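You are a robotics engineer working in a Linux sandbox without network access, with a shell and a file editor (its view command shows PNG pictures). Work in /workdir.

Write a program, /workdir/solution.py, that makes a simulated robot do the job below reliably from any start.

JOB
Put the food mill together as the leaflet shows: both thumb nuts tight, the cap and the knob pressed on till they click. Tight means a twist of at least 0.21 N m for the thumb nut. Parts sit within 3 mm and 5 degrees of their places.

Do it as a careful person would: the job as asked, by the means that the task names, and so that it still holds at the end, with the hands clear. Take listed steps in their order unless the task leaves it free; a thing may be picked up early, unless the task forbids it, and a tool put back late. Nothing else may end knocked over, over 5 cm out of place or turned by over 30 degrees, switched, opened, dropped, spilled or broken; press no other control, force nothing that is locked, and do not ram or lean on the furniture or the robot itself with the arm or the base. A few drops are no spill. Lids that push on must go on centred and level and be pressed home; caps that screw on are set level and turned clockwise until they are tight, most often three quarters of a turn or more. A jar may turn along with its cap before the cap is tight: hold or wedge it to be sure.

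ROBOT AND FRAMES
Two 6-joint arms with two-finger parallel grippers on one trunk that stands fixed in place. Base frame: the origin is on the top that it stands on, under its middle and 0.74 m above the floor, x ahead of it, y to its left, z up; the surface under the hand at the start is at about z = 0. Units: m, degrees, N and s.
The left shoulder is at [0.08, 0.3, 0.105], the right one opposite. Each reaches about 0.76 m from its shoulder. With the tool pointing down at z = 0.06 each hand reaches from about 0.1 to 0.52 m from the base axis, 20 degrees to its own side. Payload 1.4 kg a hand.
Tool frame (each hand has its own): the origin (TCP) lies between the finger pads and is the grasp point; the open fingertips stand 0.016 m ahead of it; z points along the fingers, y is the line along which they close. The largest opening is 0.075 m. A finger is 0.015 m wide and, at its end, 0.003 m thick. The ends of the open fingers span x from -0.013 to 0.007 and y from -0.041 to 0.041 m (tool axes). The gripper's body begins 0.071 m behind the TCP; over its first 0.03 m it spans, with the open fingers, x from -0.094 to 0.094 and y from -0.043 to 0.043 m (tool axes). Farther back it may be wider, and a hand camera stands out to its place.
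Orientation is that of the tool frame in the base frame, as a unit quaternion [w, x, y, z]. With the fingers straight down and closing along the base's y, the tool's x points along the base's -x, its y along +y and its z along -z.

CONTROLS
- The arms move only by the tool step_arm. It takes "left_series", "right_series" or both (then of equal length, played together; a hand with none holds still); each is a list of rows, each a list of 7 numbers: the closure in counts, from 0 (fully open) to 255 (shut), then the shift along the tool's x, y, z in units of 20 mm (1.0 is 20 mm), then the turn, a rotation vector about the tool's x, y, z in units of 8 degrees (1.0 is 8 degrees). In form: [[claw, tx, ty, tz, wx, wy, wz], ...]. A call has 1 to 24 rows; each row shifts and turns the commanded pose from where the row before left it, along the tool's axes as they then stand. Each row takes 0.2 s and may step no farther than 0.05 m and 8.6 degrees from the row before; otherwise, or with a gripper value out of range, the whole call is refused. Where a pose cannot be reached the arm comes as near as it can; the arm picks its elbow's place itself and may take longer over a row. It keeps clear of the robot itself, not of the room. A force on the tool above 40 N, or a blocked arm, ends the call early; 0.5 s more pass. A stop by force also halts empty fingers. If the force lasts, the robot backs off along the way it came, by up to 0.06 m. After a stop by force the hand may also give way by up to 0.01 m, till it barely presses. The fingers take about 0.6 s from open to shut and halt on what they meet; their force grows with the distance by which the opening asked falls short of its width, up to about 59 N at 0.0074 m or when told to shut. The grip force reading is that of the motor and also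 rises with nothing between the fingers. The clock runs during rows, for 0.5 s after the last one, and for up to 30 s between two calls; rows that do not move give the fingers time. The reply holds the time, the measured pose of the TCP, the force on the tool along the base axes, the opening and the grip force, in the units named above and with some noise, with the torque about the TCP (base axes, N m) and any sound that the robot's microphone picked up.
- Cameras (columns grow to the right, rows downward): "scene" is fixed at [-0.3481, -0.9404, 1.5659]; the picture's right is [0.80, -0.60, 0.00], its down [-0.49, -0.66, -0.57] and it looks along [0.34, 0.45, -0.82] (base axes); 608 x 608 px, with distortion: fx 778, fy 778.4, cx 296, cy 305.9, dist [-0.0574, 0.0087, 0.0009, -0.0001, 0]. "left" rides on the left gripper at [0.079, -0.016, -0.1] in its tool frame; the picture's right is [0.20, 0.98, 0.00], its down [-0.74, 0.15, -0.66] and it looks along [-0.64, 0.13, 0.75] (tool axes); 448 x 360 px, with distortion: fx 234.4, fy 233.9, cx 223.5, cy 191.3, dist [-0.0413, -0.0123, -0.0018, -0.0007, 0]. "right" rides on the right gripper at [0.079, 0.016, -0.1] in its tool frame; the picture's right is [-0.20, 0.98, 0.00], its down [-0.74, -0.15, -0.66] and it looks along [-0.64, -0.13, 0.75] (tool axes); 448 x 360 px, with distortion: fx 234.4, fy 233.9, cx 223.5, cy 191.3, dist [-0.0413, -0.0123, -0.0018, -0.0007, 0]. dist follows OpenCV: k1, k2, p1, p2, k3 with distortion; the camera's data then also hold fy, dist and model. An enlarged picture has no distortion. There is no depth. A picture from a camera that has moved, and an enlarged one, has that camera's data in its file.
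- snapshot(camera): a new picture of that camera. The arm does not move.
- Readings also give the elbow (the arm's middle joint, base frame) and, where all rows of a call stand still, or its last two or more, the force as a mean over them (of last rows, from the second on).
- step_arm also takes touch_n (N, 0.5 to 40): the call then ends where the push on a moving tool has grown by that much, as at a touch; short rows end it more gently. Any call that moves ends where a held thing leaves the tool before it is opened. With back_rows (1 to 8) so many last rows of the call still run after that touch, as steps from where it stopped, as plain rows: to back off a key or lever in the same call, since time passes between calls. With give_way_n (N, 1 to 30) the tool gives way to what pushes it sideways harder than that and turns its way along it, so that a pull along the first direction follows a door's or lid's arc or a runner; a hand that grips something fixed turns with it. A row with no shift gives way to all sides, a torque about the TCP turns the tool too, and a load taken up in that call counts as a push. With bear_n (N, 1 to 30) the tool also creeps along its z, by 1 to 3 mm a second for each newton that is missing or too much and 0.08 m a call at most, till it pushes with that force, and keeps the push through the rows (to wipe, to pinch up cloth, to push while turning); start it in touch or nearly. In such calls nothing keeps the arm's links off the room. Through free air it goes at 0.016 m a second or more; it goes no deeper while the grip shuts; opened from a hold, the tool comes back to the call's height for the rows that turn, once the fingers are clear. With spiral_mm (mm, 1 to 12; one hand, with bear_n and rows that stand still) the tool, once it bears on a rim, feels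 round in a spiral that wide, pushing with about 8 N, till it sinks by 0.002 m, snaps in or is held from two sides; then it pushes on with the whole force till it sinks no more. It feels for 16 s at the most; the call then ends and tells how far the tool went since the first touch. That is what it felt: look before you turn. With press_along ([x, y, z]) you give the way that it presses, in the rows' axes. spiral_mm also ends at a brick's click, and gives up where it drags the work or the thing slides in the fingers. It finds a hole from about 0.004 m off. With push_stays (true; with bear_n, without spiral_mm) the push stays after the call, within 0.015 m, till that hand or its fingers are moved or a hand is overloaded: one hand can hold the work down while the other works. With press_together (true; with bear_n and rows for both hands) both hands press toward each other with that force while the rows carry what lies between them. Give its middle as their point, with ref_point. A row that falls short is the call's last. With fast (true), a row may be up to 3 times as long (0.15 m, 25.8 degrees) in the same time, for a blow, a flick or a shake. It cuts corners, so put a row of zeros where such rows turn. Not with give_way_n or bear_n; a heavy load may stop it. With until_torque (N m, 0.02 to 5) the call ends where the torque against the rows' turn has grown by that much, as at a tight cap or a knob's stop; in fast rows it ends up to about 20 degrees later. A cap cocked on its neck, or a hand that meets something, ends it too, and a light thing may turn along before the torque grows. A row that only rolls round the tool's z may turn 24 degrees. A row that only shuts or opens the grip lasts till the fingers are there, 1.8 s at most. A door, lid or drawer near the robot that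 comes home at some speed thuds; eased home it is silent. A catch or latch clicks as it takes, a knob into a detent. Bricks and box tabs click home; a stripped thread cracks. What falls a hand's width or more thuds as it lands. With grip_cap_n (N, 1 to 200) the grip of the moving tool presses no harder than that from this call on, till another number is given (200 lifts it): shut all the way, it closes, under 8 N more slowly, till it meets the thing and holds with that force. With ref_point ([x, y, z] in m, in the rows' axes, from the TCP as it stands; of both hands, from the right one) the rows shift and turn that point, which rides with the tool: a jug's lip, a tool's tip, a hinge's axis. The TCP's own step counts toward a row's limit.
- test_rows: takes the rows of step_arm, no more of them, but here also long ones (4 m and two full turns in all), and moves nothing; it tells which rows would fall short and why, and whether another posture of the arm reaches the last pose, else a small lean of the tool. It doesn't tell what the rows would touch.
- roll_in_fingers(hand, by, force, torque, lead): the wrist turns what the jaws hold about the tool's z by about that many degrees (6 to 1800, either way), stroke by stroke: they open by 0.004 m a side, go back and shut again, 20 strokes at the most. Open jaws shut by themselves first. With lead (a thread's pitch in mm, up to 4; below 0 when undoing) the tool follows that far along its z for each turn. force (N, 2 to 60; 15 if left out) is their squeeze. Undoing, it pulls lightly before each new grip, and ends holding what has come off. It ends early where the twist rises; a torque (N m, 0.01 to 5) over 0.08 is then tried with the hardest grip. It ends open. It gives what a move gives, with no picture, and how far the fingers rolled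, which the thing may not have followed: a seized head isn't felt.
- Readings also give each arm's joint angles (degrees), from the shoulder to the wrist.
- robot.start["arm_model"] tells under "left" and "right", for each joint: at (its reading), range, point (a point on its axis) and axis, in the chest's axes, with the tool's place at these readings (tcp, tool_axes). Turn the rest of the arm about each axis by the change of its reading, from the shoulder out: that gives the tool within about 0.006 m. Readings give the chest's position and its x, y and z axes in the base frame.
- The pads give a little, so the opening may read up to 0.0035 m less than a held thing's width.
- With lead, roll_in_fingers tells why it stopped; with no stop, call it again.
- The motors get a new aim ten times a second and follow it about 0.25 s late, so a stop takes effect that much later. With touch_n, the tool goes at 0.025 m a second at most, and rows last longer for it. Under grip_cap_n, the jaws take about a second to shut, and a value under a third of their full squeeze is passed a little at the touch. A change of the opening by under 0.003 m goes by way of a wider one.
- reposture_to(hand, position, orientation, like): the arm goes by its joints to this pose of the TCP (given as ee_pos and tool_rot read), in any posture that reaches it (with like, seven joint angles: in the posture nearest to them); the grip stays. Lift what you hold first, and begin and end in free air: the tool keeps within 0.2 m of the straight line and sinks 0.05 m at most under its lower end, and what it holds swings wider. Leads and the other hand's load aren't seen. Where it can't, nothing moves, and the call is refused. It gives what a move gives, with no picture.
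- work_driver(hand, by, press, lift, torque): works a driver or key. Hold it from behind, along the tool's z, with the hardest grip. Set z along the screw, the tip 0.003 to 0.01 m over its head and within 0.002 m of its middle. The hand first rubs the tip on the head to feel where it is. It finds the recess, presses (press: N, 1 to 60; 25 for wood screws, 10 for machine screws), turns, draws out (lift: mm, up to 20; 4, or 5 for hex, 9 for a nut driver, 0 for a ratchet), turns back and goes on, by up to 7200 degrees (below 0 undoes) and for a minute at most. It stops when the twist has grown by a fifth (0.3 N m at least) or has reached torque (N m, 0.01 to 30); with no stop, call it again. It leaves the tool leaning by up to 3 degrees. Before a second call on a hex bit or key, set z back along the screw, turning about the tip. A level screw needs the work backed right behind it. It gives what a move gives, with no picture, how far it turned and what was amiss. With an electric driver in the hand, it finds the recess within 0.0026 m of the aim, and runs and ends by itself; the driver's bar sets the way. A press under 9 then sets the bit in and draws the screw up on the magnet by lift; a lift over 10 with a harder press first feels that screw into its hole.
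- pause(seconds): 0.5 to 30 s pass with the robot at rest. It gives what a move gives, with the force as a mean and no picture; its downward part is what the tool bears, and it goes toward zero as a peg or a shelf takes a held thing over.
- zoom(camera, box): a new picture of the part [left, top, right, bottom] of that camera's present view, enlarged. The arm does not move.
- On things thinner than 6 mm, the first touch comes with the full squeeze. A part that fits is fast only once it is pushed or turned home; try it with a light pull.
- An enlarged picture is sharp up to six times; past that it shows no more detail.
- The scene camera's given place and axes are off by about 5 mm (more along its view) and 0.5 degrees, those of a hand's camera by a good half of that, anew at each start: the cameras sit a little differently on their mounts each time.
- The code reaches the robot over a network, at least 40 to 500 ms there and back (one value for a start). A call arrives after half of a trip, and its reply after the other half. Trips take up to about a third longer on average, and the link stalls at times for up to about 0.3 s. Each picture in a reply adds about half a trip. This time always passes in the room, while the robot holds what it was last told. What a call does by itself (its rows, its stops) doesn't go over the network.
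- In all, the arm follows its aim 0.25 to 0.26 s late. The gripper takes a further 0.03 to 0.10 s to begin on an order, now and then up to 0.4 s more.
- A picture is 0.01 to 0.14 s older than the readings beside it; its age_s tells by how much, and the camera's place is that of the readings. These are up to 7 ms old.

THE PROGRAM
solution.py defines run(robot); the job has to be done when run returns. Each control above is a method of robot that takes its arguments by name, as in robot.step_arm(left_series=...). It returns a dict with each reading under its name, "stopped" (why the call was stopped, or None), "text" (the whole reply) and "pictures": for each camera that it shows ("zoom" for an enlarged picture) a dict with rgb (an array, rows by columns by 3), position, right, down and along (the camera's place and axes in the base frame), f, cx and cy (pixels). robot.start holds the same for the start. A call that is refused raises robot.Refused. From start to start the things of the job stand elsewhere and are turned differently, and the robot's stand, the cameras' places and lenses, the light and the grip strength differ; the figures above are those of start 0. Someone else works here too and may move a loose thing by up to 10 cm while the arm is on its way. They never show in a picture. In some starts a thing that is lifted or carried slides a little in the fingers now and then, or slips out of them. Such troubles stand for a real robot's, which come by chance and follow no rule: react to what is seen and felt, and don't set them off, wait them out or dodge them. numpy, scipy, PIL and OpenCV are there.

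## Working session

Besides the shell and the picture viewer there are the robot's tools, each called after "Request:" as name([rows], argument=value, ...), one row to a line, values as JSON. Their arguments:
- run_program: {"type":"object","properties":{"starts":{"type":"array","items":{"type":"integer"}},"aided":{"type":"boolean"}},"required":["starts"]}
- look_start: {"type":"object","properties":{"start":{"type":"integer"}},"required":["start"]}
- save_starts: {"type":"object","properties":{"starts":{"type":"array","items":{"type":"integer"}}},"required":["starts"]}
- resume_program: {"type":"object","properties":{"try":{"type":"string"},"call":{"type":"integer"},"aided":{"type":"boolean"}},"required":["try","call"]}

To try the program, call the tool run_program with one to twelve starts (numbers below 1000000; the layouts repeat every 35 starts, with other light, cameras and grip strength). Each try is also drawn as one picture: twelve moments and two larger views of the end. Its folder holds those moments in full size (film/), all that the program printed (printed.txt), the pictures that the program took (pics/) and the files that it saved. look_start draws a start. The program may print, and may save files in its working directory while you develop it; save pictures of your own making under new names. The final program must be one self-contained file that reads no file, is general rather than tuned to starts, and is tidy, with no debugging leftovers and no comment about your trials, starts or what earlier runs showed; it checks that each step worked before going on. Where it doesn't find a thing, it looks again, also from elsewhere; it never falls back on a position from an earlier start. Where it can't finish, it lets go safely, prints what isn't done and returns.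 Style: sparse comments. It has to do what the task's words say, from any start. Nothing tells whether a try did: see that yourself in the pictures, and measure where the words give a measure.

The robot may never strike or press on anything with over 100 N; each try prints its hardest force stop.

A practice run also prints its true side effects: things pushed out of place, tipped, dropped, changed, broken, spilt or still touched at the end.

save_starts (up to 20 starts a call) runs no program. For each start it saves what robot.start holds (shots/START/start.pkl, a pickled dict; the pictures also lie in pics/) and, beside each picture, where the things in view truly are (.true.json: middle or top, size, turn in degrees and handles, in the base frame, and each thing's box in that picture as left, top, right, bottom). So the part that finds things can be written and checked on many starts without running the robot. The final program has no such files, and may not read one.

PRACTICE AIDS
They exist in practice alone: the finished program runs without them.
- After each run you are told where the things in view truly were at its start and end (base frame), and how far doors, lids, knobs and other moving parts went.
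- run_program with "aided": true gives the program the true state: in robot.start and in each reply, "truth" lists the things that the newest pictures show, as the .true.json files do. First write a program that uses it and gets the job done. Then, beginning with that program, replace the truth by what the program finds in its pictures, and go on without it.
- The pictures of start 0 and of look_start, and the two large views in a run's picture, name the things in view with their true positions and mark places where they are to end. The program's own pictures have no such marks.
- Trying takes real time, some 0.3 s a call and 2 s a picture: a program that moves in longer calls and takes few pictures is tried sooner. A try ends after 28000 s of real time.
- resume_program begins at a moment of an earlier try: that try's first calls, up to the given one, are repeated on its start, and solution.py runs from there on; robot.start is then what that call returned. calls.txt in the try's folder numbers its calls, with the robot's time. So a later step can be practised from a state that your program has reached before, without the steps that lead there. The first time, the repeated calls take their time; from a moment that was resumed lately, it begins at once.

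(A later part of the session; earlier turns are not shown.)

```bash
cd /workdir && cat src/40_arm.py src/50_space.py
```

```text
# ---------------------------------------------------------------- arms

LOW = np.array([-148, -88, 2, -88, -88, -118]) * DEG
HIGH = np.array([148, 118, 175, 88, 88, 118]) * DEG
BAND = np.array([0.3, 0.45, 0.5, 0.5, 0.4, 0.4]) * DEG      # by how much friction makes the joints trail
DOWN = turn(1, np.pi)
ZEROED = np.array([0, 25, 76, 79, 0, 0]) * DEG              # the posture in which the read position is about right
DOUBT = np.r_[np.array([0.7, 0.9, 1.1, 2, 2, 2.7]) * DEG, [3.5 * MM] * 3]
OPENING = 0.075
# Links as rods (mm): the frame that carries one, its ends, its radius.
LIMBS = [(0, (0, 0, -105), (0, 0, -45), 40), (0, (15, -12, -5), (15, 12, -5), 42), (1, (0, 0, 0), (0, 0, 264), 34),
         (2, (0, 0, 0), (45, 0, 50), 48), (2, (45, 0, 55), (245, 0, 60), 34), (3, (48, 0, -74), (-8, 0, -74), 36),
         (3, (0, 0, 0), (0, 0, -40), 38)]
MAST = [((0, 0, -20), (0, 0, 15), 48), ((0, 0, 15), (-5, 0, 65), 38), ((0, 0, 50), (-135, 0, 520), 22)]
LINKS = [Mesh(*[rod(a, b, r, ends=r / 2) for frame, a, b, r in LIMBS if frame == k]) for k in range(4)]


def to_segment(P, a, b):
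    t = np.clip(((P - a) * (b - a)).sum(-1) / ((b - a) ** 2).sum(-1), 0, 1)
    return norm(P - a - t[..., None] * (b - a), axis=-1)


class Arm:
    """One arm. q are its true joint angles: the readings plus the calibrated offsets."""

    def __init__(self, robot, name, report):
        self.robot, self.name, self.report = robot, name, report
        self.side = 1 if name == 'left' else -1
        start = robot.start
        joints = start['arm_model'][name]['point']
        self.base = np.round(np.add(start['chest position'], [*joints[0][:2], joints[1][2]]), 3)
        self.errors, self.offset, self.drift = np.zeros(9), np.zeros(6), np.zeros(3)
        self.claw, self.hands, self.parked = 0, {}, np.array([self.side * 25, -38, 112, 80, 0, 0]) * DEG
        self.read(start)
        self.aim, self.adrift = self.reading.copy(), True
        self.given_lens = inv(self.chain(self.reading)[-1]) @ camera_pose(start['pictures'][name])
        self.lens = self.given_lens.copy()

    def chain(self, q):
        """The frames of column, upper arm, forearm, wrist and tool."""
        column = shift(self.base + self.drift) @ turn(2, q[..., 0])
        upper = column @ shift([0.02, 0, 0]) @ turn(1, q[..., 1])
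        fore = upper @ rise(0.264) @ turn(1, q[..., 2] - np.pi / 2)
        wrist = fore @ shift([0.245, 0, 0.06]) @ turn(1, q[..., 3] - np.pi / 2)
        tool = wrist @ rise(-0.074) @ turn(0, -q[..., 4]) @ turn(2, -q[..., 5]) @ shift([-0.044, 0, -0.1663]) @ DOWN
        return column, upper, fore, wrist, tool

    def tool(self, q=None):
        return self.chain(self.q if q is None else q)[-1]

    def solve(self, T):
        """Joint angles for tool poses; NaN where out of reach."""
        x, y, z = np.moveaxis(move(T, [-0.044, 0, -0.1663]) - self.base - self.drift, -1, 0)
        swing = np.arctan2(y, x)
        M = turn(2, -swing) @ T @ DOWN
        pitch = np.arctan2(M[..., 0, 2], M[..., 2, 2])
        u, v, fore = np.hypot(x, y) - 0.02 + 0.074 * np.sin(pitch), z + 0.074 * np.cos(pitch), np.hypot(0.245, 0.06)
        cosine = (u * u + v * v - 0.264 ** 2 - fore ** 2) / (2 * 0.264 * fore)
        bend = np.arccos(np.where(abs(cosine) < 1, cosine, np.nan))
        shoulder = np.arctan2(u, v) - np.arctan2(fore * np.sin(bend), 0.264 + fore * np.cos(bend))
        elbow = bend + np.arctan2(0.06, 0.245)
        return np.stack([swing, shoulder, elbow, pitch + np.pi - shoulder - elbow,
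                         np.arcsin(np.clip(M[..., 1, 2], -1, 1)), np.arctan2(-M[..., 1, 0], M[..., 1, 1])], -1)

    def leeway(self, q):
        """Degrees to the nearest joint limit. The wrist has to stay ahead of the column, too."""
        q = q - self.offset
        upper, fore, wrist = np.moveaxis(np.cumsum(q[..., 1:4], -1), -1, 0)
        ahead = 0.264 * np.sin(upper) + 0.245 * np.sin(fore) - 0.06 * np.cos(fore) + 0.074 * np.sin(wrist)
        return np.nan_to_num(np.minimum(np.minimum(q - LOW, HIGH - q).min(-1), 4 * (ahead - 0.02)) / DEG, nan=-90)

    def lean(self, T, pivots, most, hinges=None):
        """Joint angles for tool poses that lean outward about the pivots as little as they must, and that lean."""
        axes = np.cross(unit((T[:, :3, 3] - self.base) * [1, 1, 0]), UP)
        if hinges is not None:
            axes = hinges * np.where((hinges * axes).sum(1) < 0, -1, 1)[:, None]
        q, leans, k = np.full((len(T), 6), np.nan), np.full(len(T), np.inf), np.arange(len(T))
        for lean in np.arange(0, most + 0.1, 2 if len(T) > 60 else 0.5):
            if len(k):
                R = Rotation.from_rotvec(lean * DEG * axes[k]).as_matrix()
                found = self.solve(shift(pivots[k]) @ pose(R, 0 * pivots[k]) @ shift(-pivots[k]) @ T[k])
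                good = self.leeway(found) > 0.8
                q[k[good]], leans[k[good]], k = found[good], lean, k[~good]
        return q, leans

    def sway(self, q):
        """The twist that each of the arm's errors gives the tool."""
        nudges = 1e-5 * np.eye(6)
        steps = self.tool(q + nudges) @ inv(self.tool(q))
        back = (self.tool(ZEROED + nudges) - self.tool(ZEROED))[:, :3, 3]
        return np.c_[np.c_[steps[:, :3, 3] - back, rotvec(steps)].T / 1e-5, np.eye(6, 3)]

    def correct(self, errors):
        """errors: the joints' offsets, and the tool's shift in the zeroed posture."""
        self.errors, self.offset = errors, errors[:6]
        self.drift = errors[6:] - (self.tool(ZEROED + self.offset) - self.tool(ZEROED))[:3, 3]

    def hand(self, width=None):
        mm = int(round((self.width if width is None else width) / MM))
        if mm not in self.hands:
            self.hands[mm] = gripper(mm, self.side)
        return self.hands[mm]

    def bodies(self):
        return [Body(mesh, T) for mesh, T in zip(LINKS + [self.hand()], self.chain(self.q))]

    def limbs(self, q):
        frames = self.chain(q)
        return [(move(frames[k], np.multiply(a, MM)), move(frames[k], np.multiply(b, MM)), r * MM) for k, a, b, r in LIMBS]

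    def balls(self, q):
        """Spheres that cover the hand: centres and radii."""
        spots = np.array([[87, -17 * self.side, -110, 21], [40, -8 * self.side, -116, 12], [-44, 0, -115, 36],
                          [-44, 0, -166, 40], [-15, 35, -68, 32], [-15, -35, -68, 32], [-72, 35, -70, 32],
                          [-72, -35, -70, 32], [-15, 32, -28, 26], [-15, -32, -28, 26], [0, 28, 4, 14],
                          [0, -28, 4, 14]]) * MM
        return move(self.tool(q), spots[:, :3]), spots[:, 3]

    @property
    def q(self):
        return self.reading + self.offset

    def read(self, reply):
        name, sign = self.name, -self.side
        j = reply[name + '_joint angles']
        q = np.array([sign * j[0], j[1], j[3], j[4], sign * (j[5] - 90), sign * j[6]]) * DEG
        self.reading = self.solve(pose(self.chain(q)[-1][:3, :3], reply[name + '_ee_pos'] + self.drift))
        if not abs(self.reading - q).max() < DEG:
            self.reading = q
        self.width = max(reply[name + '_gripper_width'], 0.0)
        self.force, self.moment = np.array(reply[name + '_ft_force']), np.array(reply[name + '_moment'])

    def call(self, control, **args):
        reply = getattr(self.robot, control)(**args)
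        self.report(reply)
        return reply

    def series(self, aims):
        poses = self.chain(np.vstack([self.aim, aims]))[-1]
        steps = inv(poses[:-1]) @ poses[1:]
        rows = np.c_[steps[:, :3, 3] / 0.02, rotvec(steps) / (8 * DEG)].tolist()
        return {self.name + '_series': [[self.claw, *row] for row in rows]}

    def allows(self, path):
        """Whether the robot's own guard lets the arm through these postures."""
        try:
            return 'short' not in self.robot.test_rows(**self.series(path - self.offset))['text']
        except self.robot.Refused:
            return True

    def send(self, aims, **options):
        """Plays joint aims (as read) as rows."""
        for first in range(0, len(aims), 24):
            reply = self.call('step_arm', **self.series(aims[first:first + 24]), **options)
            self.aim = aims[first:first + 24][-1]
            if reply['stopped'] or 'out of reach' in reply['text']:
                self.aim, self.adrift = self.reading.copy(), True
                break
        if 'left the tool' in (reply['stopped'] or ''):
            raise Slip(f'the {self.name} hand lost what it held')
        return reply

    def trace(self, path, **options):
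        """One row for each of these joint angles, leading each joint by its friction."""
        last, lead, aims = self.reading, self.aim - self.reading, []
        for q in path - self.offset:
            lead = np.clip(lead + 2.0 * (q - last), np.minimum(lead, -BAND), np.maximum(lead, BAND))
            lead = lead if len(path) < 3 else (lead + np.clip(lead, -BAND, BAND)) / 2
            aims.append(np.clip(q + lead, LOW + 0.2 * DEG, HIGH - 0.2 * DEG))
            last = q
        return self.send(np.array(aims), **options)

    def glide(self, path, pace=1.0, **options):
        """Goes smoothly from where the arm is through these joint angles."""
        corners = np.vstack([self.q, path])
        at = np.linspace(0, len(corners) - 1, 8 * len(corners) + 40)
        dense = np.transpose([np.interp(at, range(len(corners)), joint) for joint in corners.T])
        poses = self.tool(dense)
        effort = np.max([norm(np.diff(poses[:, :3, 3], axis=0), axis=1) / 0.04, abs(np.diff(dense, axis=0)).max(1) / (7 * DEG),
                         norm(rotvec(inv(poses[:-1]) @ poses[1:]), axis=1) / (6.8 * DEG)], axis=0)
        done = np.r_[0, np.cumsum(effort + 1e-9)]
        count = int(np.ceil(done[-1] / pace))
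        strides = np.r_[0.2, 0.55, np.ones(count - 1), 0.6, 0.3, 0.1] if count > 1 else np.ones(2)
        marks = np.cumsum(strides) / strides.sum() * done[-1]
        return self.trace(np.transpose([np.interp(marks, done, joint) for joint in dense.T]), **options)

    def straight(self, T, pace=0.3, **options):
        path = self.solve(between(self.tool(), T, np.linspace(0, 1, 9)[1:]))
        if np.isnan(path).any():
            raise Trouble('a pose is out of reach')
        return self.glide(path, pace, **options)

    def settle(self, T, points=((0, 0, 0),), sideways=0.8 * MM, height=1.5 * MM, tries=6):
        """Corrects till these points of the tool are as near to their places as asked."""
        for attempt in range(tries + 1):
            off = move(T, points) - move(self.tool(), points)
            error = norm(off[:, :2], axis=1).max()
            if attempt == tries or error < sideways * (1 + 0.12 * attempt) and abs(off[:, 2]).max() < height:
                return error
            self.straight(T)

    def relax(self):
        """In touch: takes the push off."""
        for _ in range(2):
            if (abs(self.aim - self.reading) > 1.5 * BAND).any():
                self.send(np.linspace(self.aim, self.reading, 4)[1:])

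    def anchor(self):
        """In free air: makes the robot's commanded pose known again."""
        if self.adrift:
            q, sign = np.clip(self.reading, LOW + DEG, HIGH - DEG), -self.side
            T, j = self.chain(q)[-1], q / DEG
            self.call('reposture_to', hand=self.name, position=(T[:3, 3] - self.drift).tolist(),
                      orientation=np.roll(Rotation.from_matrix(T[:3, :3]).as_quat(), 1).tolist(),
                      like=[sign * j[0], j[1], 0.0, j[2], j[3], sign * j[4] + 90, sign * j[5]])
            self.aim, self.adrift = q, False

    def grip(self, width, **options):
        self.claw = int(round(255 * (1 - np.clip(width / OPENING, 0, 1))))
        return self.send(np.array([self.aim] * 2), **options)


# ---------------------------------------------------------------- free space

CELL, CORNER, GRID = 2 * MM, np.array([-0.4, -1.0]), (600, 1000)
FROM_CELL = np.array([[0, CELL, CORNER[0]], [CELL, 0, CORNER[1]], [0, 0, 1]])     # (column, row) to (x, y)
GROWTHS = np.array([0, 2, 4, 6, 10, 14, 20]) * MM


def cells(P):
    i = np.clip(((P[..., 0] - CORNER[0]) / CELL + 0.5).astype(np.int32), 0, GRID[0] - 1)
    return i * GRID[1] + np.clip(((P[..., 1] - CORNER[1]) / CELL + 0.5).astype(np.int32), 0, GRID[1] - 1)


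def places():
    return CORNER + CELL * np.moveaxis(np.indices(GRID), 0, -1)


def stamp(heights, bodies):
    heights = heights.astype(np.float32)
    for body in bodies:
        P = move(body.T, body.mesh.dots(1.5 * MM))
        np.maximum.at(heights.ravel(), cells(P), P[:, 2].astype(np.float32))
    return cv2.morphologyEx(heights, cv2.MORPH_CLOSE, np.ones((3, 3)))


class Space:
    """What an arm has to keep clear of: a height map of the room, and the robot itself."""

    def __init__(self, heights, arm, other, posture=None):
        self.arm, self.heights, posture = arm, heights, other.q if posture is None else posture
        self.rods = [(a, b, r + 0.025) for a, b, r in other.limbs(posture)]
        self.rods += [(c, c + MM * UP, r + 0.025) for c, r in zip(*other.balls(posture))]
        self.rods += [(np.multiply(a, MM), np.multiply(b, MM), r * MM) for a, b, r in MAST]
        self.plate = arm.base * [1, 1, 0] + [[0, -0.08, -0.012], [0, 0.08, -0.012]]
        layers, grown = [], np.round(heights * 1e4).astype(np.int16)
        for k in range(round(GROWTHS[-1] / CELL) + 1):
            if np.isclose(k * CELL, GROWTHS).any():
                layers.append(grown.ravel())
            grown = cv2.dilate(grown, cv2.getStructuringElement(cv2.MORPH_CROSS if k % 2 else cv2.MORPH_RECT, (3, 3)))
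        self.layers = np.concatenate(layers)

    def over(self, T, dots, margin):
        """Per pose: the least height of the dots over all that lies within the margin of them."""
        layer = np.searchsorted(GROWTHS, np.broadcast_to(margin, len(T)) + 1e-6) - 1
        out, dots = np.zeros(len(T)), np.c_[dots, np.ones(len(dots))].T.astype(np.float32)
        for k in range(0, len(T), 200):
            P = np.swapaxes(T[k:k + 200, :3].astype(np.float32) @ dots, 1, 2)
            below = self.layers[cells(P) + (layer[k:k + 200] * self.heights.size)[:, None]]
            out[k:k + 200] = (P[..., 2] - below * np.float32(1e-4)).min(1)
        return out

    def from_robot(self, q, load=()):
        """Per posture: how far hand, forearm and load stay from the rest of the robot."""
        limbs = self.arm.limbs(q)
        P, radii = self.arm.balls(q)
        if len(load):
            P, radii = np.hstack([P, move(self.arm.tool(q), load)]), np.r_[radii, np.full(len(load), 0.01)]
        gaps = [(to_segment(P, a[:, None], b[:, None]) - radii - r).min(1) for a, b, r in limbs[:3]]
        gaps.append((to_segment(P, *self.plate) - radii - 0.04).min(1))
        links = [(a + t * (b - a), r) for a, b, r in limbs[2:] for t in (0.25, 0.6, 1)]
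        P, radii = np.hstack([P, np.stack([c for c, _ in links], 1)]), np.r_[radii, [r for _, r in links]]
        gaps += [(to_segment(P, a, b) - radii - r).min(1) - 0.01 for a, b, r in self.rods]
        return np.min(gaps, axis=0)

    def clear(self, q, margin, width=None, load=None, under=None, shyness=0.0):
        """Which postures keep the margin (sideways; under: downward). load: a body posed in the tool's frame."""
        arm = self.arm
        margin = np.broadcast_to(margin, len(q))
        under = margin if under is None else np.broadcast_to(under, len(q))
        ok = arm.leeway(q) > 0.3
        tests = [(4, arm.hand(width).dots(9 * MM)), (3, LINKS[3].dots(20 * MM))]
        if load is not None:
            tests.append((4, move(load.T, load.mesh.dots(7 * MM))))
        for frame, dots in tests:
            k = np.flatnonzero(ok)
            ok[k] = self.over(arm.chain(q[k])[frame], dots, margin[k]) > under[k]
        k = np.flatnonzero(ok)
        ok[k] = self.from_robot(q[k], () if load is None else move(load.T, load.mesh.dots(40 * MM))) > np.minimum(shyness, 2 * margin[k])
        return ok

    def sees(self, eyes, point, spare):
        """Which eyes have a free line to within this distance of the point."""
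        ways = eyes - point
        reach = np.linspace(spare, norm(ways, axis=1), 60).T
        P = point + unit(ways)[:, None] * reach[..., None]
        return (P[..., 2] > self.layers[cells(P) + 2 * self.heights.size] * 1e-4).all(1)

    def route(self, goal, load=None, shyness=0.0):
        """Joint angles to pass through on a free way to the goal, or None."""
        arm, start = self.arm, self.arm.q
        ends = arm.balls(np.array([start, goal]))[0]

        def free(a, b):
            q = np.linspace(a, b, int(abs(b - a).max() / (1.5 * DEG)) + 3)[1:-1]
            away = norm(arm.balls(q)[0][:, None] - ends, axis=-1).max(-1).min(-1)
            q, away = q[away > 0.012], away[away > 0.012]
            margin = np.minimum(0.22 * away, 0.02)
            return all(self.clear(q[k], margin[k], load=load, under=0.7 * margin[k] - 2 * MM, shyness=shyness).all()
                       for k in (slice(2, None, 5), slice(None)))

        def length(*stops):
            return norm(np.diff([start, *stops, goal], axis=0) * [1, 1, 1, 0.6, 0.6, 0.4], axis=1).sum()

        if free(start, goal):
            return [goal]
        tools = each(rise(np.array([0.03, 0.06, 0.1])), arm.tool(np.array([start, goal])))
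        raised = arm.lean(tools, tools[:, :3, 3], 40)[0]
        vias, outs, ins, tried = raised[~np.isnan(raised).any(1)], [], [], set()
        if not self.clear(start[None], 0.0, load=load)[0]:
            outs = [via for via in raised[::2] if self.clear(via[None], 0.004, load=load)[0]][:1]
        for scatter in (0.25, 0.5, 1, 1, 1.6, 1.6, 0):
            for via in sorted(vias[self.clear(vias, 0.01, load=load)], key=length)[:24]:
                out, into = free(start, via), free(via, goal)
                if out and into:
                    return [via, goal]
                outs, ins = outs + [via] * out, ins + [via] * into
            pairs = {(i, j) for i in range(len(outs)) for j in range(len(ins))} - tried
            for i, j in sorted(pairs, key=lambda pair: length(outs[pair[0]], ins[pair[1]]))[:30]:
                if free(outs[i], ins[j]):
                    return [outs[i], ins[j], goal]
                tried.add((i, j))
            vias = start + rng.choice([0, 0, 0.25, 0.5, 0.75, 1, 1], (70, 1)) * (goal - start)
            vias += scatter * DEG * rng.normal([0, -14, -14, 0, 0, 0], [10, 16, 14, 16, 10, 20], vias.shape)
            vias = np.clip(vias, LOW + arm.offset + 2 * DEG, HIGH + arm.offset - 2 * DEG)
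        return None


def postures(arm, count=90000):
    """Random postures to look from, with the camera's pose for each."""
    q = rng.uniform([-125, -60, 50, -25, -35, -108], [125, 50, 150, 60, 35, 108], (count, 6)) * DEG
    q[:, 3] = np.pi - q[:, 1] - q[:, 2] - q[:, 3]
    q = q[arm.leeway(q) > 5]
    tools = arm.tool(q)
    keep = (tools[:, 2, 3] > 0.05) & (tools[:, 2, 3] < 0.36)
    return q[keep], (tools[keep] @ arm.lens).astype(np.float32)
```

```bash
cd /workdir && cat src/60_sight.py src/80_grips.py
```

```text
# ---------------------------------------------------------------- looking

def rig_colours(rgb):
    """Masks of the board's green and the foot's red."""
    r, g, b = np.moveaxis(cv2.blur(rgb, (3, 3)).astype(np.float32) + 2, -1, 0)
    return (g > 1.12 * r) & (g > 1.06 * b), (r > 1.45 * g) & (r * b > 1.45 * g * g) & (r > 45)


def overhead(view, image, z, shrink=1):
    """The image laid out on the grid's cells at this height; 0 outside the view."""
    H = view.on_level(z) @ FROM_CELL @ np.diag([shrink, shrink, 1])
    size = GRID[1] // shrink, GRID[0] // shrink
    out = cv2.warpPerspective(image, H, size, flags=cv2.INTER_NEAREST | cv2.WARP_INVERSE_MAP)
    rows, columns = np.arange(size[1], dtype=np.float32), np.arange(size[0], dtype=np.float32)
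    depth = np.add.outer(np.float32(H[2, 1]) * rows + np.float32(H[2, 2]), np.float32(H[2, 0]) * columns)
    return out * ((depth > 0.02) & (depth < (0.5 if view.arm else 9)))


class Sight:
    """The cameras, their calibration, and the moves that looking takes."""

    def __init__(self, robot):
        self.robot, self.arms = robot, []
        self.arms += [Arm(robot, name, self.report) for name in ('left', 'right')]
        self.wholes = {arm: View(robot.start['pictures'][arm.name if arm else 'scene']) for arm in self.arms + [None]}
        self.mast = Body(Mesh(*[rod(*piece) for piece in MAST]), np.eye(4))
        self.scene_fix, self.foot, self.board = np.eye(4), None, None
        self.parts, self.loads, self.pools, self.ceiling = [], {}, {}, 0.115
        near = np.min([norm(places() - arm.base[:2], axis=-1) for arm in self.arms], axis=0) < 0.43
        self.clutter = self.unseen = np.where(near, 0.16, 0.3).astype(np.float32)
        self.slopes, self.squeeze, self.sounds = self.clutter, None, []

    def report(self, reply):
        for arm in self.arms:
            if arm.name + '_ee_pos' in reply:
                arm.read(reply)
        self.sounds += [sound for sound in ('snap', 'click', 'pop') if sound in str(reply.get('heard'))]
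        log('HEARD', reply['heard']) if reply.get('heard') else None  # DEV

    def other(self, arm):
        return self.arms[arm is self.arms[0]]

    def standing(self, but=()):
        return [b for b in [self.foot] + self.parts if b is not None and b not in but]

    def heights(self, but=()):
        """Around a part in a tight spot, the clutter is taken at its lowest likely height."""
        tight = self.squeeze is not None and norm(places() - self.squeeze[:2], axis=-1) < 0.16
        return stamp(np.maximum(np.where(tight, self.slopes, self.clutter), self.ceiling), self.standing(but))

    def space(self, arm, but=()):
        return Space(self.heights(but), arm, self.other(arm))

    def snap(self, arm, box=None):
        """A picture from this arm's camera (None: the scene camera), enlarged if a box is given."""
        name = arm.name if arm else 'scene'
        reply = self.robot.snapshot(camera=name) if box is None else self.robot.zoom(camera=name, box=box)
        self.report(reply)
        view = View(reply['pictures'][name if box is None else 'zoom'])
        view.screens = [self.mast] + [b for a in self.arms for b in a.bodies()[:3 if a is arm else None]]
        if arm:
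            view.arm, view.q, view.width = arm, arm.solve(shift(arm.drift) @ view.T @ inv(arm.given_lens)), arm.width
            self.repose(view)
        else:
            view.T = self.scene_fix @ view.T
        keep_view(view)  # DEV
        return view

    def repose(self, view):
        arm = view.arm
        view.T = arm.tool(view.q + arm.offset) @ arm.lens
        view.riders = [(arm.hand(view.width), inv(arm.lens))]

    def open_to(self, camera, point, radius, carrier):
        """How much of the place around the point the robot leaves open to a camera with this pose."""
        P = move(inv(camera), point + radius * SIDES[::8] * [1, 1, 0.6])
        screens = [(b.mesh, inv(camera) @ b.T) for a in self.arms if a is not carrier for b in a.bodies()]
        screens += [(carrier.hand(), inv(carrier.lens))] if carrier else []
        return 1 - np.any([hidden(P, mesh, M, 0) for mesh, M in screens], axis=0).mean()

    def zoom(self, arm, point, radius):
        """An enlarged picture around the point; None if that is out of view."""
        whole = self.wholes[arm]
        camera = arm.tool() @ arm.lens if arm else self.scene_fix @ whole.T
        P = move(inv(camera), point)
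        if P[2] < 0.03 or not whole.shows(whole.pixel(P), 8) or self.open_to(camera, point, radius / 2, arm) < 0.15:
            return None
        half = np.clip(whole.f * radius * norm(P) / P[2] ** 2 / whole.size[1], 1 / 12, 0.5) * whole.size
        u = np.clip(whole.pixel(P), half, whole.size - half)
        return self.snap(arm, np.round(np.r_[u - half, u + half]).astype(int).tolist())

    def go(self, arm, goal, space=None):
        """Takes a free way to this posture; False if there is none."""
        load, space = self.loads.get(arm), space or self.space(arm)
        if abs(arm.q - goal).max() < 1.5 * DEG:
            return True
        arm.anchor()
        for shyness in (0.0, 0.015, 0.03):
            way = space.route(goal, load, shyness)
            if way is None:
                return False
            dense = np.vstack([np.linspace(a, b, 24 // len(way) + 1)[1:] for a, b in zip([arm.q] + way, way)])
            if space.from_robot(dense).min() > 0.045 or arm.allows(dense):
                break
        else:
            return False
        for q in way:
            stopped = arm.glide([q], 0.75 if load else 1.0)['stopped']
            if stopped or abs(arm.q - q).max() > 4 * DEG:
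                log('move stopped', stopped, (arm.q - q) / DEG)  # DEV
                raise Trouble(f'the {arm.name} arm was stopped on its way')
        return True

    def pool(self, arm):
        if arm not in self.pools:
            self.pools[arm] = postures(arm)
        return self.pools[arm]

    def outlooks(self, arm, space, point, near, far, spare=0.03):
        """Free postures whose camera has the point in the open part of its picture."""
        q, cameras = self.pool(arm)
        P = ((point - cameras[:, :3, 3])[:, None] @ cameras[:, :3, :3])[:, 0]
        x, y = P[:, 0] / P[:, 2], P[:, 1] / P[:, 2]
        good = (P[:, 2] > 0) & (abs(x) < 0.45) & (abs(y + 0.42) < 0.18) & (abs(norm(P, axis=1) - (near + far) / 2) < (far - near) / 2)
        k = rng.permutation(np.flatnonzero(good))[:500]
        k = k[space.clear(q[k], 0.02, load=self.loads.get(arm))]
        k = k[space.sees(cameras[k, :3, 3], point, spare)] if spare else k
        return q[k], cameras[k]

    def rise_from_start(self):
        for arm in self.arms:
            T = arm.tool()
            outward = unit((T[:3, 3] - arm.base) * [1, 1, 0])
            arm.straight(rise(0.02) @ T, 0.5)
            arm.straight(shift(0.11 * UP - 0.03 * outward) @ spin(22 * DEG * np.cross(outward, UP), T[:3, 3]) @ T, 0.7)

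    def sweep(self, arm, bearings):
        """Pictures from high up, all round the arm's own base."""
        views = []
        for k, bearing in enumerate(bearings):
            way = 1 - 2 * (k % 2)
            q = np.array([-arm.side * bearing, -32 + 6 * way, 108 - 4 * way, 80, 8 * way, -14 * way]) * DEG
            if self.go(arm, q):
                views.append(self.snap(arm))
        return views

    def find_foot(self, views):
        """The pose at which the foot covers most red and its board most green."""
        red, green, seen = np.zeros((3, GRID[0] // 4, GRID[1] // 4), np.float32)
        for view in views:
            shown = 1 - view.mask(view.obstacles(()))
            for total, mask in zip((green, red, seen), (*rig_colours(view.rgb), 1)):
                total += overhead(view, shown * mask, 0.022, 4)
        red, green, best = red / (seen + 0.5), green / (seen + 0.5), (0.0, None)
        around = (np.moveaxis(np.indices((121, 121)), 0, -1) - 60) * 4 * CELL
        for yaw in degrees(0, 360, 5):
            x, y = np.moveaxis(around @ turn(2, yaw)[:2, :2], -1, 0) / MM
            foot, board = (abs(x) < 124) & (abs(y) < 69), (abs(x) < 408) & (abs(y - 65) < 153)
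            rim = (abs(x) < 170) & (abs(y) < 115) & ~foot
            score = (cv2.filter2D(red, -1, (foot / foot.sum() - rim / rim.sum()).astype(np.float32), borderType=0)
                     + cv2.filter2D(green, -1, ((board & ~foot) / board.sum()).astype(np.float32), borderType=0))
            at = np.unravel_index(score.argmax(), score.shape)
            if score[at] > best[0]:
                best = score[at], shift([*(CORNER + 4 * CELL * np.array(at)), 0]) @ turn(2, yaw)
        log('foot', float(best[0]), best[1][:2, 3], rotvec(best[1]) / DEG)  # DEV
        if best[0] > 0.6:
            self.foot, self.board = Body(FOOT, best[1], 'foot'), Body(BOARD, best[1].copy(), 'board')
        return self.foot is not None

    def calibrate_lens(self, arm, views):
        """Finds where the camera truly sits from the fingers in its pictures."""
        width = views[0].width / MM
        fingers = Body(Mesh(jaw(1, width, True), jaw(-1, width, True)), np.eye(4))
        for view in views:
            view.T, view.riders, view.screens, view.kept = arm.given_lens.copy(), [], [], view.screens
        shifts = lattice(6 * MM, 0.5 * MM) @ arm.given_lens[:3, :3].T
        best = sum(votes(view, fingers.mesh, fingers.T[None], shifts, 0.5 * MM) for view in views).argmax()
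        carry(views, shift(-shifts[best]))
        mount = loose(views, views[0].T[:3, 3], [2.5, 2.5, 5], 0.15, views[0].T[:3, :3])
        outlines = align([(view, fingers) for view in views], [mount], (8, 5, 3, 3), pixels=True)
        arm.lens = views[0].T
        log('lens', arm.name, (arm.lens - arm.given_lens)[:3, 3] / MM, float(agreement(outlines)))  # DEV
        for view in views:
            view.screens = view.kept
            self.repose(view)

    def calibrate(self, views, rounds):
        """Fits joint offsets, scene camera and foot to all these views. rounds: lists of reaches in pixels."""
        rig, plate = [self.foot, self.board], Body(Mesh(FOOT_PLATE), None)
        masks = {}

        def paint(view, body):
            if view not in masks:
                green, red = rig_colours(view.rgb)
                masks[view] = [cv2.GaussianBlur(cv2.morphologyEx(np.uint8(m) * 200, cv2.MORPH_CLOSE, np.ones((5, 5))), (0, 0), 1.2)
                               for m in (red, red | green)]
            return masks[view][body is self.board]

        for reaches in rounds:
            coarse, plate.T = reaches[0] > 10, self.foot.T.copy()
            joints = [Freedom({v: arm.sway(v.q + arm.offset) for v in views if v.arm is arm}, DOUBT, arm.errors)
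                      for arm in self.arms]
            scene = [v for v in views if not v.arm]
            before = scene[0].T
            freedoms = joints + [loose(rig + [plate], self.foot.T[:3, 3], [30, 30, 0.5], [0.03, 0.03, 5]),
                                 loose(scene, before[:3, 3], 8, 0.7)]
            freedoms += [loose([v], v.T[:3, 3], 0.7, 0.2) for v in views if v.arm and not coarse]
            pairs = [(v, b) for v in views for b in (plate if coarse else self.foot, self.board)]
            others = () if coarse else self.standing() + [self.board]
            outlines = align(pairs, freedoms, reaches, others, paint if coarse else None, pixels=True)
            self.scene_fix = scene[0].T @ inv(before) @ self.scene_fix
            for arm, freedom in zip(self.arms, joints):
                arm.correct(freedom.x)
            for view in views:
                if view.arm:
                    self.repose(view)
            log('cal', reaches, *[np.round(a.errors / np.repeat([DEG, MM], [6, 3]), 1) for a in self.arms], self.foot.T[:3, 3], rotvec(self.foot.T)[2] / DEG, float(agreement(outlines)))  # DEV
        spots = (places() - self.board.middle[:2]) @ self.board.T[:2, :2]
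        self.floor = np.float32(BOARD_TOP * MM * (abs(spots) < np.ptp(BOARD.points, axis=0)[:2] / 2).all(2))
        self.pools = {}
        return agreement([o for o in outlines if o.body is self.foot])

    def park(self, arm):
        """Draws the arm back, turned away from the other one."""
        return self.go(arm, arm.parked)


# ---------------------------------------------------------------- ways to hold the parts

class Grip:
    """width, opening: in mm. grasps: tool poses in the part's frame. turns: the part's symmetries."""

    def __init__(self, kind, width, opening, turns, frames, pitches, aheads, steep=90):
        self.width, self.opening, self.turns = width * MM, opening * MM, turns
        pitch, ahead = (np.tile(a.ravel(), len(frames)) for a in np.meshgrid(pitches, aheads))
        grasps = np.repeat(frames, len(pitch) // len(frames), 0) @ DOWN @ turn(1, pitch * DEG) @ rise(-ahead * MM)
        hand, near = gripper(opening, 1).dots(6 * MM), cKDTree(SHAPES[kind].dots(3 * MM))
        free = near.query(move(grasps, hand), distance_upper_bound=0.01)[0].min(1) > 2 * MM
        self.grasps, pitch = grasps[free], abs(pitch[free])
        self.costs = np.minimum(pitch, 180 - pitch) / 40 + (ahead[free] - min(aheads)) / 8
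        self.seat_costs = np.where(pitch <= steep, 2 * pitch / steep, np.inf)


def axial(*heights):
    return rise(np.multiply(heights, MM))


def on_rim(radius, height, slope, bearings):
    at = shift([0, radius * MM, height * MM]) @ turn(0, -slope * DEG)
    return each(turn(2, bearings), each(at, turn(2, degrees(0, 360, 180))) @ shift([-3 * MM, 0, 0]))


def along(xs, height):
    return each(shift([[x * MM, 0, height * MM] for x in xs]), turn(2, degrees(0, 360, 180)))


def reversible(length):
    return np.vstack([ROUND, each(rise(length * MM) @ turn(0, np.pi), ROUND)])


ROUND, HALVES, QUARTERS = (turn(2, degrees(0, 360, step)) for step in (15, 180, 90))
ALL_WAYS = np.r_[-180:180:7.5]
GRIPS = {kind: Grip(kind, *rest) for kind, *rest in [
    ('tube', 21.7, 38, reversible(95), axial(62, 76), np.r_[-90:91:7.5], [4]),
    ('bowl', 4, 26, ROUND, on_rim(65.3, 36.5, 21.5, 0), np.r_[-40:41:8], [8]),
    ('hopper', 2.5, 26, HALVES, on_rim(74.2, 50.2, 32.5, degrees(-52, 53, 13)), np.r_[-40:41:8], [8]),
    ('sieve', 12.2, 28, ROUND, axial(11), np.r_[-45:46:7.5], [9.5, 12]),
    ('paddle', 12.8, 28, HALVES, each(axial(50), ROUND[:12]), np.r_[-75:76:7.5], [4]),
    ('bush', 23.8, 38, reversible(27), axial(15), np.r_[-90:91:7.5], [4, 7, 10]),
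    ('bridge', 27.7, 44, HALVES, along([0, -25, 25], 5), np.r_[-35:36:5], [5, 8, 12]),
    ('nut', 29.8, 44, ROUND, axial(11), np.r_[ALL_WAYS, -4, 4, -11, 11], [7, 9.5, 12], 11),
    ('crank', 24.2, 38, ROUND[:1], along([28], 5.5), np.r_[-35:36:5], [6, 9, 12]),
    ('knob', 29.8, 44, ROUND, axial(27), ALL_WAYS, [4, 8], 53),
    ('cap', 21.8, 36, ROUND, axial(8), ALL_WAYS, [8, 10, 12.5], 53)]}


def holds(part):
    """The part's equivalent poses."""
    T = part.T
    if len(GRIPS[part.kind].turns) > 4 and abs(T[2, 2]) < 0.99:
        T = T @ turn(2, np.arctan2(T[2, 1], T[2, 0]))
    return each(T, GRIPS[part.kind].turns)


def rate(space, kind, poses, travel=0.03, most_lean=0, wary=None):
    """Per pose of a part and grasp: how awkward it is to hold it there and raise it; inf where that cannot be done."""
    arm, grip = space.arm, GRIPS[kind]
    tools, pivots = each(poses, grip.grasps), np.repeat(poses, len(grip.grasps), 0)
    q, costs = arm.solve(tools), np.zeros(len(tools))
    k = np.flatnonzero((arm.leeway(q) > 1) & (tools[:, 2, 2] < -0.4))
    hand, narrow = arm.hand(grip.opening).dots(9 * MM), grip.width + 7 * MM
    k = k[space.over(tools[k], arm.hand(narrow).dots(9 * MM), 2 * MM) > MM]
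    hinges = pivots[:, :3, 0] if kind == 'bridge' else None
    for stop, most, weight in ((rise(travel + 3 * MM) @ tools, most_lean, 0.5), (tools @ rise(-0.02), 12, 0),
                               (tools @ rise(-0.045), 20, 0)):
        about = pivots[k, :3, 3] + travel * UP if weight else stop[k, :3, 3]
        there, leans = arm.lean(stop[k], about, most, hinges[k] if weight and kind == 'bridge' else None)
        ok = np.isfinite(leans)
        ok[ok] = space.clear(there[ok], 2 * MM, narrow, under=MM)
        k = k[ok]
        costs[k] += weight * leans[ok] + 2 / (2 + arm.leeway(there[ok]))
    gaps = space.from_robot(q[k])
    k, gaps = k[gaps > 0], gaps[gaps > 0]
    costs[k] += 8 / (2 + arm.leeway(q[k])) + 60 * np.maximum(0.04 - gaps, 0) + abs(q[k, 4:]) @ [0.8, 0.3]
    costs[k] += 25 * np.maximum(norm(tools[k, :2, 3] - arm.base[:2], axis=1) - 0.45, 0)
    for margin, penalty in ((2, 2.5), (4, 1.2), (6, 0.6), (10, 0.3)):
        costs[k] += penalty * (space.over(tools[k], hand, margin * MM) < MM)
    if wary:
        costs[k] += 100 * np.maximum(-wary.over(tools[k], hand, 4 * MM), 0)
    out = np.full(len(tools), np.inf)
    out[k] = costs[k]
    return out.reshape(len(poses), -1)
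```

```bash
cd /workdir && cat src/70_survey.py
```

```text
# ---------------------------------------------------------------- finding the parts

SHOWN, GROUND, FOREIGN, DARK, PALE, RED, TAN = 1 << np.arange(7, dtype=np.uint8)


def leaning(tilts, step=15, spins=(0,)):
    """Attitudes with these tilts toward all sides, about a step apart, each at these spins (degrees)."""
    counts = [max(round(360 * np.sin(tilt * DEG) / step), 1) for tilt in tilts]
    sides = [turn(2, np.arange(n) * 2 * np.pi / n) for n in counts]
    leans = np.vstack([Z @ turn(1, tilt * DEG) @ inv(Z) for Z, tilt in zip(sides, tilts)])
    return each(leans, turn(2, np.multiply(spins, DEG)))


def rolled(rolls, yaws):
    return each(turn(2, np.multiply(yaws, DEG)), turn(0, np.multiply(rolls, DEG)))


# Per kind: its tint and, for each way to lie, the blot that it makes (height, half length, radius in mm) and its attitudes.
LOOKS = {
    'bowl': (PALE, [(38, 0, 60, leaning([0, 8], 8))]),
    'bridge': (RED, [(15, 104, 12, rolled([0, 90], np.arange(-6, 7, 1.5)))]),
    'hopper': (FOREIGN, [(52, 0, 72, leaning([0, 9], 9, range(0, 180, 4)))]),
    'sieve': (PALE, [(4, 0, 44, leaning([0, 7, 14, 21, 153], 7))]),
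    'paddle': (DARK, [(10, 0, 34, leaning([0, 8, 16, 24, 32, 62], 9, range(0, 180, 12)))]),
    'tube': (DARK, [(60, 0, 10, leaning([0])), (11, 38, 10, turn(2, degrees(-10, 11, 4)) @ turn(1, np.pi / 2))]),
    'crank': (PALE, [(18, 30, 11, rolled([0, 90, -90], np.r_[-15:16:5, 165:196:5]))]),
    'knob': (TAN, [(20, 0, 12, leaning([0, 79, 180]))]),
    'bush': (PALE, [(26, 0, 11, leaning([0])), (14, 0, 12, leaning([35, 90]))]),
    'nut': (DARK, [(10, 0, 12, leaning([0, 18, 35, 90, 145, 180], 18))]),
    'cap': (RED, [(9, 0, 10, leaning([0, 35, 90, 180], 20))]),
}
COUNTS = {kind: 2 if kind in ('tube', 'nut') else 1 for kind in LOOKS}


def hues(rgb):
    """Red over green, blue over green and brightness, as logarithms."""
    r, g, b = np.moveaxis(np.log(cv2.blur(rgb, (3, 3)).astype(np.float32) + 6), -1, 0)
    return np.dstack([r - g, b - g, (r + g + b) / 3])


def grow(mask, by):
    size = np.ones((2 * abs(by) + 1,) * 2, np.uint8)
    return (cv2.dilate if by > 0 else cv2.erode)(np.uint8(mask), size) > 0


def facing(view, point):
    """How well a view shows this point: its pixels per mm there, 0 if hidden."""
    P = move(inv(view.T), point)
    u = view.pixel(P)
    if P[2] < 0.03 or not view.shows(u, 6) or not view.flags[int(u[1]), int(u[0])] & SHOWN:
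        return 0.0
    return view.f * MM / norm(P)


class Survey(Sight):
    """Knows where the parts lie and how high everything else is."""

    def sample_wood(self, views):
        spots = move(self.board.T, rng.uniform([-0.4, -0.15, 0], [0.4, -0.1, 0], (900, 3)))
        found = {}
        for view in views:
            u = view.project(spots)
            x, y = u[view.shows(u)].astype(int).T
            found.setdefault(view.arm, []).append(hues(view.rgb)[y, x][view.mask(view.obstacles(()))[y, x] == 0])
        overall = np.median(np.vstack([c for some in found.values() for c in some]), axis=0)
        self.wood = {arm: np.median(np.vstack(some + [[overall] * 50]), axis=0) for arm, some in found.items()}

    def shows_board(self, view, z):
        back = np.linalg.inv(view.on_level(z)).astype(np.float32)
        v, u = np.indices(view.size[::-1], np.float32)
        x, y, w = [a * u + b * v + c for a, b, c in back]
        return (w > 0) & (self.floor.ravel()[cells(np.dstack([x, y]) / np.maximum(w, 0.1)[..., None])] > 0)

    def tint(self, view):
        """Sorts the view's pixels by colour."""
        warm, blue, light = np.moveaxis(hues(view.rgb) - self.wood[view.arm].astype(np.float32), -1, 0)
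        board, rim = self.shows_board(view, 0) | self.shows_board(view, BOARD_TOP * MM), int(view.f / 80) + 1
        plain = (blue > -0.14) & (blue < 0.1) & (warm < 0.17) & (light > -1.15)
        green, wood = (warm < -0.33) & grow(board, rim), (blue - warm < 0.15) & ~grow(board, -rim)
        ground = plain & (green | wood | grow(board, rim) & ~grow(board, -rim))
        _, labels, stats, _ = cv2.connectedComponentsWithStats(np.uint8(grow(ground, -1)), connectivity=4)
        wide = (labels > 0) & (stats[labels, cv2.CC_STAT_AREA] > 1500)
        shown = ~grow(view.mask(view.obstacles(())), 2) & (view.rgb.max(2) > 0)
        red = warm > 0.35
        view.flags = shown * (SHOWN + GROUND * wide + FOREIGN * ~ground + RED * red
                              + DARK * (~ground & ~red & (light < -0.45))
                              + PALE * (~ground & ~red & (light > -0.15) & (blue > 0.03))
                              + TAN * ((blue < -0.13) & (warm > -0.12) & ~red & (light > -0.9)))
        return view

    def carve(self, views):
        """Lowers the clutter wherever bare ground was seen through the air."""
        heights = np.full(GRID, 1.0, np.float32)
        for z in np.array([130, 100, 80, 64, 48, 36, 26, BOARD_TOP, 8, 0]) * MM:
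            votes, looks = np.zeros((2, *GRID), np.uint8)
            for flags in (overhead(view, view.flags, z) for view in views if view.arm):
                votes += flags & GROUND > 0
                looks += flags & SHOWN
            heights[(votes > looks // 5) & (z > self.floor - MM)] = z
        self.unseen = np.minimum(self.unseen, heights)
        self.tidy()

    def tidy(self):
        """Takes what is known out of the clutter. Nothing is taken to rise steeply from open ground."""
        known = self.shadow(self.standing())
        for arm in self.arms:
            known |= norm(places() - arm.base[:2], axis=-1) < 0.075
        clutter = cv2.morphologyEx(self.unseen * ~known, cv2.MORPH_OPEN, np.ones((3, 3)))
        inland = cv2.distanceTransform(np.uint8(clutter > self.floor + MM), cv2.DIST_L2, 5) * CELL
        self.clutter = np.minimum(clutter, 0.065 + 2 * inland).clip(self.floor)
        self.slopes = np.minimum(clutter, 1.3 * inland).clip(self.floor)

    def shadow(self, bodies):
        """The ground that these bodies hide."""
        under = stamp(np.zeros(GRID), bodies) > 0
        return grow(under, 4) | grow(under, 12) & (self.floor > 0)

    def tour(self, arm, spots, most, seen):
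        """Pictures that together show the spots from several sides. seen: the cameras that looked before."""
        space = self.space(arm)
        q, cameras = self.pool(arm)
        k = rng.permutation(len(q))[:2500]
        k = k[space.clear(q[k], 0.02, load=self.loads.get(arm))][:700]
        q, cameras = q[k], np.concatenate([cameras[k], np.reshape(seen, (-1, 4, 4))])
        P = move(inv(cameras), spots)
        x, y, rays = P[..., 0] / P[..., 2], P[..., 1] / P[..., 2], unit(cameras[:, None, :3, 3] - spots)
        worth = ((P[..., 2] > 0.1) & (abs(x) < 0.85) & (abs(y + 0.48) < 0.28) & (rays[..., 2] > 0.5)
                 ) * np.clip((0.46 - norm(P, axis=2)) / 0.16, 0, 1)
        want, chosen = np.ones_like(worth), []

        def spend(k):
            want[:] *= 1 - worth[k] * (0.4 + 0.6 * np.clip(1 - angle(rays, rays[k]) / (35 * DEG), 0, 1))

        for k in range(len(q), len(cameras)):
            spend(k)
        for _ in range(most if len(q) else 0):
            gains = (worth * want).sum(1)[:len(q)]
            if gains.max() < 0.022 * len(spots):
                break
            chosen.append(gains.argmax())
            spend(chosen[-1])
        views = []
        while chosen:
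            k = min(chosen, key=lambda k: abs((q[k] - arm.q) * [2, 1, 1, 1, 1, 1]).max())
            chosen.remove(k)
            if self.go(arm, q[k], space):
                views.append(self.snap(arm))
        return views

    def shares(self, views, flag, height):
        """Per cell: the share of the views that show this flag at this height over the ground."""
        share = 0
        for floor in (0, BOARD_TOP * MM):
            hits, looks = np.zeros((2, *GRID), np.uint8)
            for view in views:
                flags = overhead(view, view.unknown, floor + height)
                hits += flags & flag > 0
                looks += flags & SHOWN
            share = share + hits / (looks + np.float32(0.7)) * (abs(self.floor - floor) < MM)
        return share

    def blots(self, views, bare, tint, height, half, radius):
        """Places and bearings at which most views show such a blot amid bare ground."""
        step = 1 + (half + radius > 30)
        share, bare = (cv2.resize(np.float32(m), None, fx=1 / step, fy=1 / step, interpolation=cv2.INTER_AREA)
                       for m in (self.shares(views, tint, height * MM), bare))
        n = int((half + radius + 24) * MM / (step * CELL))
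        around = (np.moveaxis(np.indices((2 * n + 1,) * 2), 0, -1) - n) * step * CELL / MM
        best, bearing = np.full((2, *share.shape), -1, np.float32)
        for yaw in degrees(0, 180, 5 if half else 180):
            x, y = np.moveaxis(around @ turn(2, yaw)[:2, :2], -1, 0)
            gap = np.hypot(np.maximum(abs(x) - half, 0), y) - radius
            inner, outer = (np.float32(m / m.sum()) for m in (gap < 0, (gap > 10) & (gap < 22)))
            score = cv2.filter2D(share, -1, inner - 0.7 * outer) * np.minimum(cv2.filter2D(bare, -1, outer) / 0.4, 1)
            bearing[score > best] = yaw
            best = np.maximum(best, score)
        apart = 2 * int((half + radius) * MM / (step * CELL)) + 1
        peaks = np.argwhere((best == cv2.dilate(best, np.ones((apart, apart)))) & (best > 0.12))
        return [(float(best[i, j]), CORNER + CELL * (step * np.array([i, j]) + (step - 1) / 2), float(bearing[i, j]))
                for i, j in peaks]

    def likeness(self, body, views, others):
        """How well the views bear the body out, by its edges and by its tint."""
        scores = []
        for view in views:
            outline = Outline(view, body, others, 120)
            if len(outline) > 8 and outline.share > 0.3:
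                outline.seek(3, view.rgb)
                x, y = np.round((outline.u * 3 + outline.u.mean(0)) / 4).astype(int).T
                share = (view.flags[y, x] & LOOKS[body.kind][0] > 0).mean()
                scores.append(outline.agreement().mean() * min(0.5 + share, 1))
        return np.sum(scores) / (len(scores) + 0.25)

    def fit(self, body, views, others, reaches, spread, tilt, count=100):
        """Fits the body to copies of the views; reaches in mm."""
        views = [copy.copy(view) for view in views]
        freedoms = [loose([body], body.middle, spread, tilt)] + [loose([v], v.T[:3, 3], 0.6, 0.2) for v in views]
        align([(v, body) for v in views], freedoms, reaches, others, count=count)
        return views

    def witnesses(self, views, kind, point, others, most=5):
        """The views that show such a part here best, from different sides."""
        probe, chosen = Body(SHAPES[kind], shift(point - SHAPES[kind].middle)), []
        for view in sorted(views, key=lambda v: -facing(v, point)):
            if facing(view, point) and len(chosen) < most \
                    and all(angle(view.T[:3, 3] - point, v.T[:3, 3] - point) > 12 * DEG for v in chosen) \
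                    and Outline(view, probe, others, 40).share > 0.55:
                chosen.append(view)
        return chosen

    def guesses(self, kind, attitudes, place, views):
        """The likeliest poses for a part that lies near this place, with their votes."""
        mesh = SHAPES[kind]
        grain = (3 if mesh.radius > 0.04 else 2) * MM
        poses = shift([*place, 0]) @ attitudes @ shift(-mesh.middle)
        poses = rise(-(poses[:, 2, :3] @ mesh.points.T).min(1) - poses[:, 2, 3]) @ poses
        ground = self.floor.ravel()[cells(place + lattice(mesh.radius + 0.01, mesh.radius / 3)[:, :2])]
        heights = np.arange(ground.min(), ground.max() + (0.013 if kind in ('bridge', 'crank') else MM), 4 * MM)
        shifts = lattice(6 * grain, grain, heights)
        score = np.mean([votes(v, mesh, poses, shifts, grain, v.unknown & SHOWN == 0) for v in views], axis=0)
        best, out = score.max(1) - 0.8 * score.mean(), []
        for k in np.argsort(-best)[:40]:
            if len(out) < 4 and all(angle(poses[k, :3, 2], T[:3, 2]) > 12 * DEG for _, T in out):
                out.append((float(best[k]), shift(shifts[score[k].argmax()]) @ poses[k]))
        return [guess for guess in out if guess[0] > 0.7 * out[0][0]]

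    def recognise(self, kind, poses, views, others):
        """The best fit that starts from one of these poses, and its likeness."""
        tried = []
        for T in poses:
            body = Body(SHAPES[kind], T, kind)
            near = [b for b in others if norm(b.middle - body.middle) < b.mesh.radius + 0.2]
            tried.append((body, self.likeness(body, self.fit(body, views, near, (4, 2.5, 1.2), 3, 3), near)))
        return max(tried, key=lambda found: found[1])

    def search(self, kind, views, count=1, near=None, but=()):
        """Finds so many parts of a kind that are not known yet."""
        tint, ways = LOOKS[kind]
        others, suspects, found = self.standing(but), [], []
        for view in views:
            view.unknown = view.flags * ~grow(view.mask(view.obstacles(others)), 1)
        bare = grow(self.shares(views, GROUND, 0) > 0.2, 1)
        blots = [(*blot, way) for way in ways for blot in self.blots(views, bare, tint, *way[:3])]
        blots = [b for b in blots if (near is None or norm(b[1] - near[:2]) < 0.16)
                 and (abs((b[1] - self.board.middle[:2]) @ self.board.T[:2, :2]) < [0.62, 0.33]).all()]
        blots.sort(key=lambda blot: -blot[0])
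        for strength, place, yaw, (height, *_, attitudes) in blots[:4 if SHAPES[kind].radius > 0.04 else 20]:
            if sum(s[0] > 0.42 for s in suspects) >= count + 1 or strength < 0.25 * blots[0][0]:
                break
            among = self.witnesses(views, kind, np.r_[place, self.floor.ravel()[cells(place)] + height * MM], others)
            if among:
                guesses = self.guesses(kind, turn(2, yaw) @ attitudes, place, among)
                mesh = SHAPES[kind]
                around = move(guesses[0][1], mesh.middle) + (mesh.radius + 4 * MM) * turn(2, degrees(0, 360, 15))[:, :3, 0]
                score = (guesses[0][0] + 0.2 * strength) * min(0.3 + bare.ravel()[cells(around)].mean(), 1)
                suspects.append((score, strength, [T for _, T in guesses], among))
        for score, strength, poses, among in sorted(suspects, key=lambda s: -s[0])[:count + 2]:
            body, likeness = self.recognise(kind, poses, among, others)
            log('  blot', kind, strength, body.middle, float(score), float(likeness), len(among), len(suspects))  # DEV
            if likeness > 0.42:
                found.append((likeness + 2 * score, body))
        bodies = []
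        for _, body in sorted(found, key=lambda f: -f[0]):
            if len(bodies) < count and all(norm(body.middle - b.middle) > 0.018 for b in bodies + others):
                bodies.append(body)
        return bodies

    def missing(self):
        held = self.parts + list(self.loads.values())
        return [(kind, n) for kind in COUNTS for n in [COUNTS[kind] - sum(b.kind == kind for b in held)] if n]

    def spots(self):
        return move(self.board.T, np.mgrid[-0.55:0.56:0.025, -0.17:0.26:0.025, 0.01:0.02].reshape(3, -1).T)

    def take_stock(self, views, near=None):
        self.carve([self.tint(view) for view in views])
        for kind, count in self.missing():
            self.parts += self.search(kind, views, count, near)
        self.tidy()

    def get_bearings(self):
        """Calibrates the arms and finds the parts."""
        self.rise_from_start()
        views = []
        for bearings in ((-80, -50, -20, 10, 40, 68), (-65, -35, -5, 25, 55, 85)):
            for arm in self.arms:
                self.park(self.other(arm))
                own = self.sweep(arm, bearings)
                self.calibrate_lens(arm, own)
                views += own
                self.park(arm)
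            views.append(self.snap(None))
            if self.find_foot(views):
                break
        else:
            raise Trouble('the foot of the mill is not to be seen')
        self.calibrate(views, [(40, 28), (20, 14), (7, 4)])
        self.sample_wood(views)
        self.carve([self.tint(view) for view in views])
        for arm in self.arms:
            views += self.tour(arm, self.spots(), 11, [view.T for view in views if view.arm])
            self.park(arm)
        if self.calibrate(views, [(16, 10), (7, 5), (4, 3)]) < 0.4:
            raise Trouble('the arms could not be calibrated')
        self.unseen = np.maximum(self.unseen, np.float32(0.16))
        self.take_stock(views)
        self.ceiling = 0.0
```

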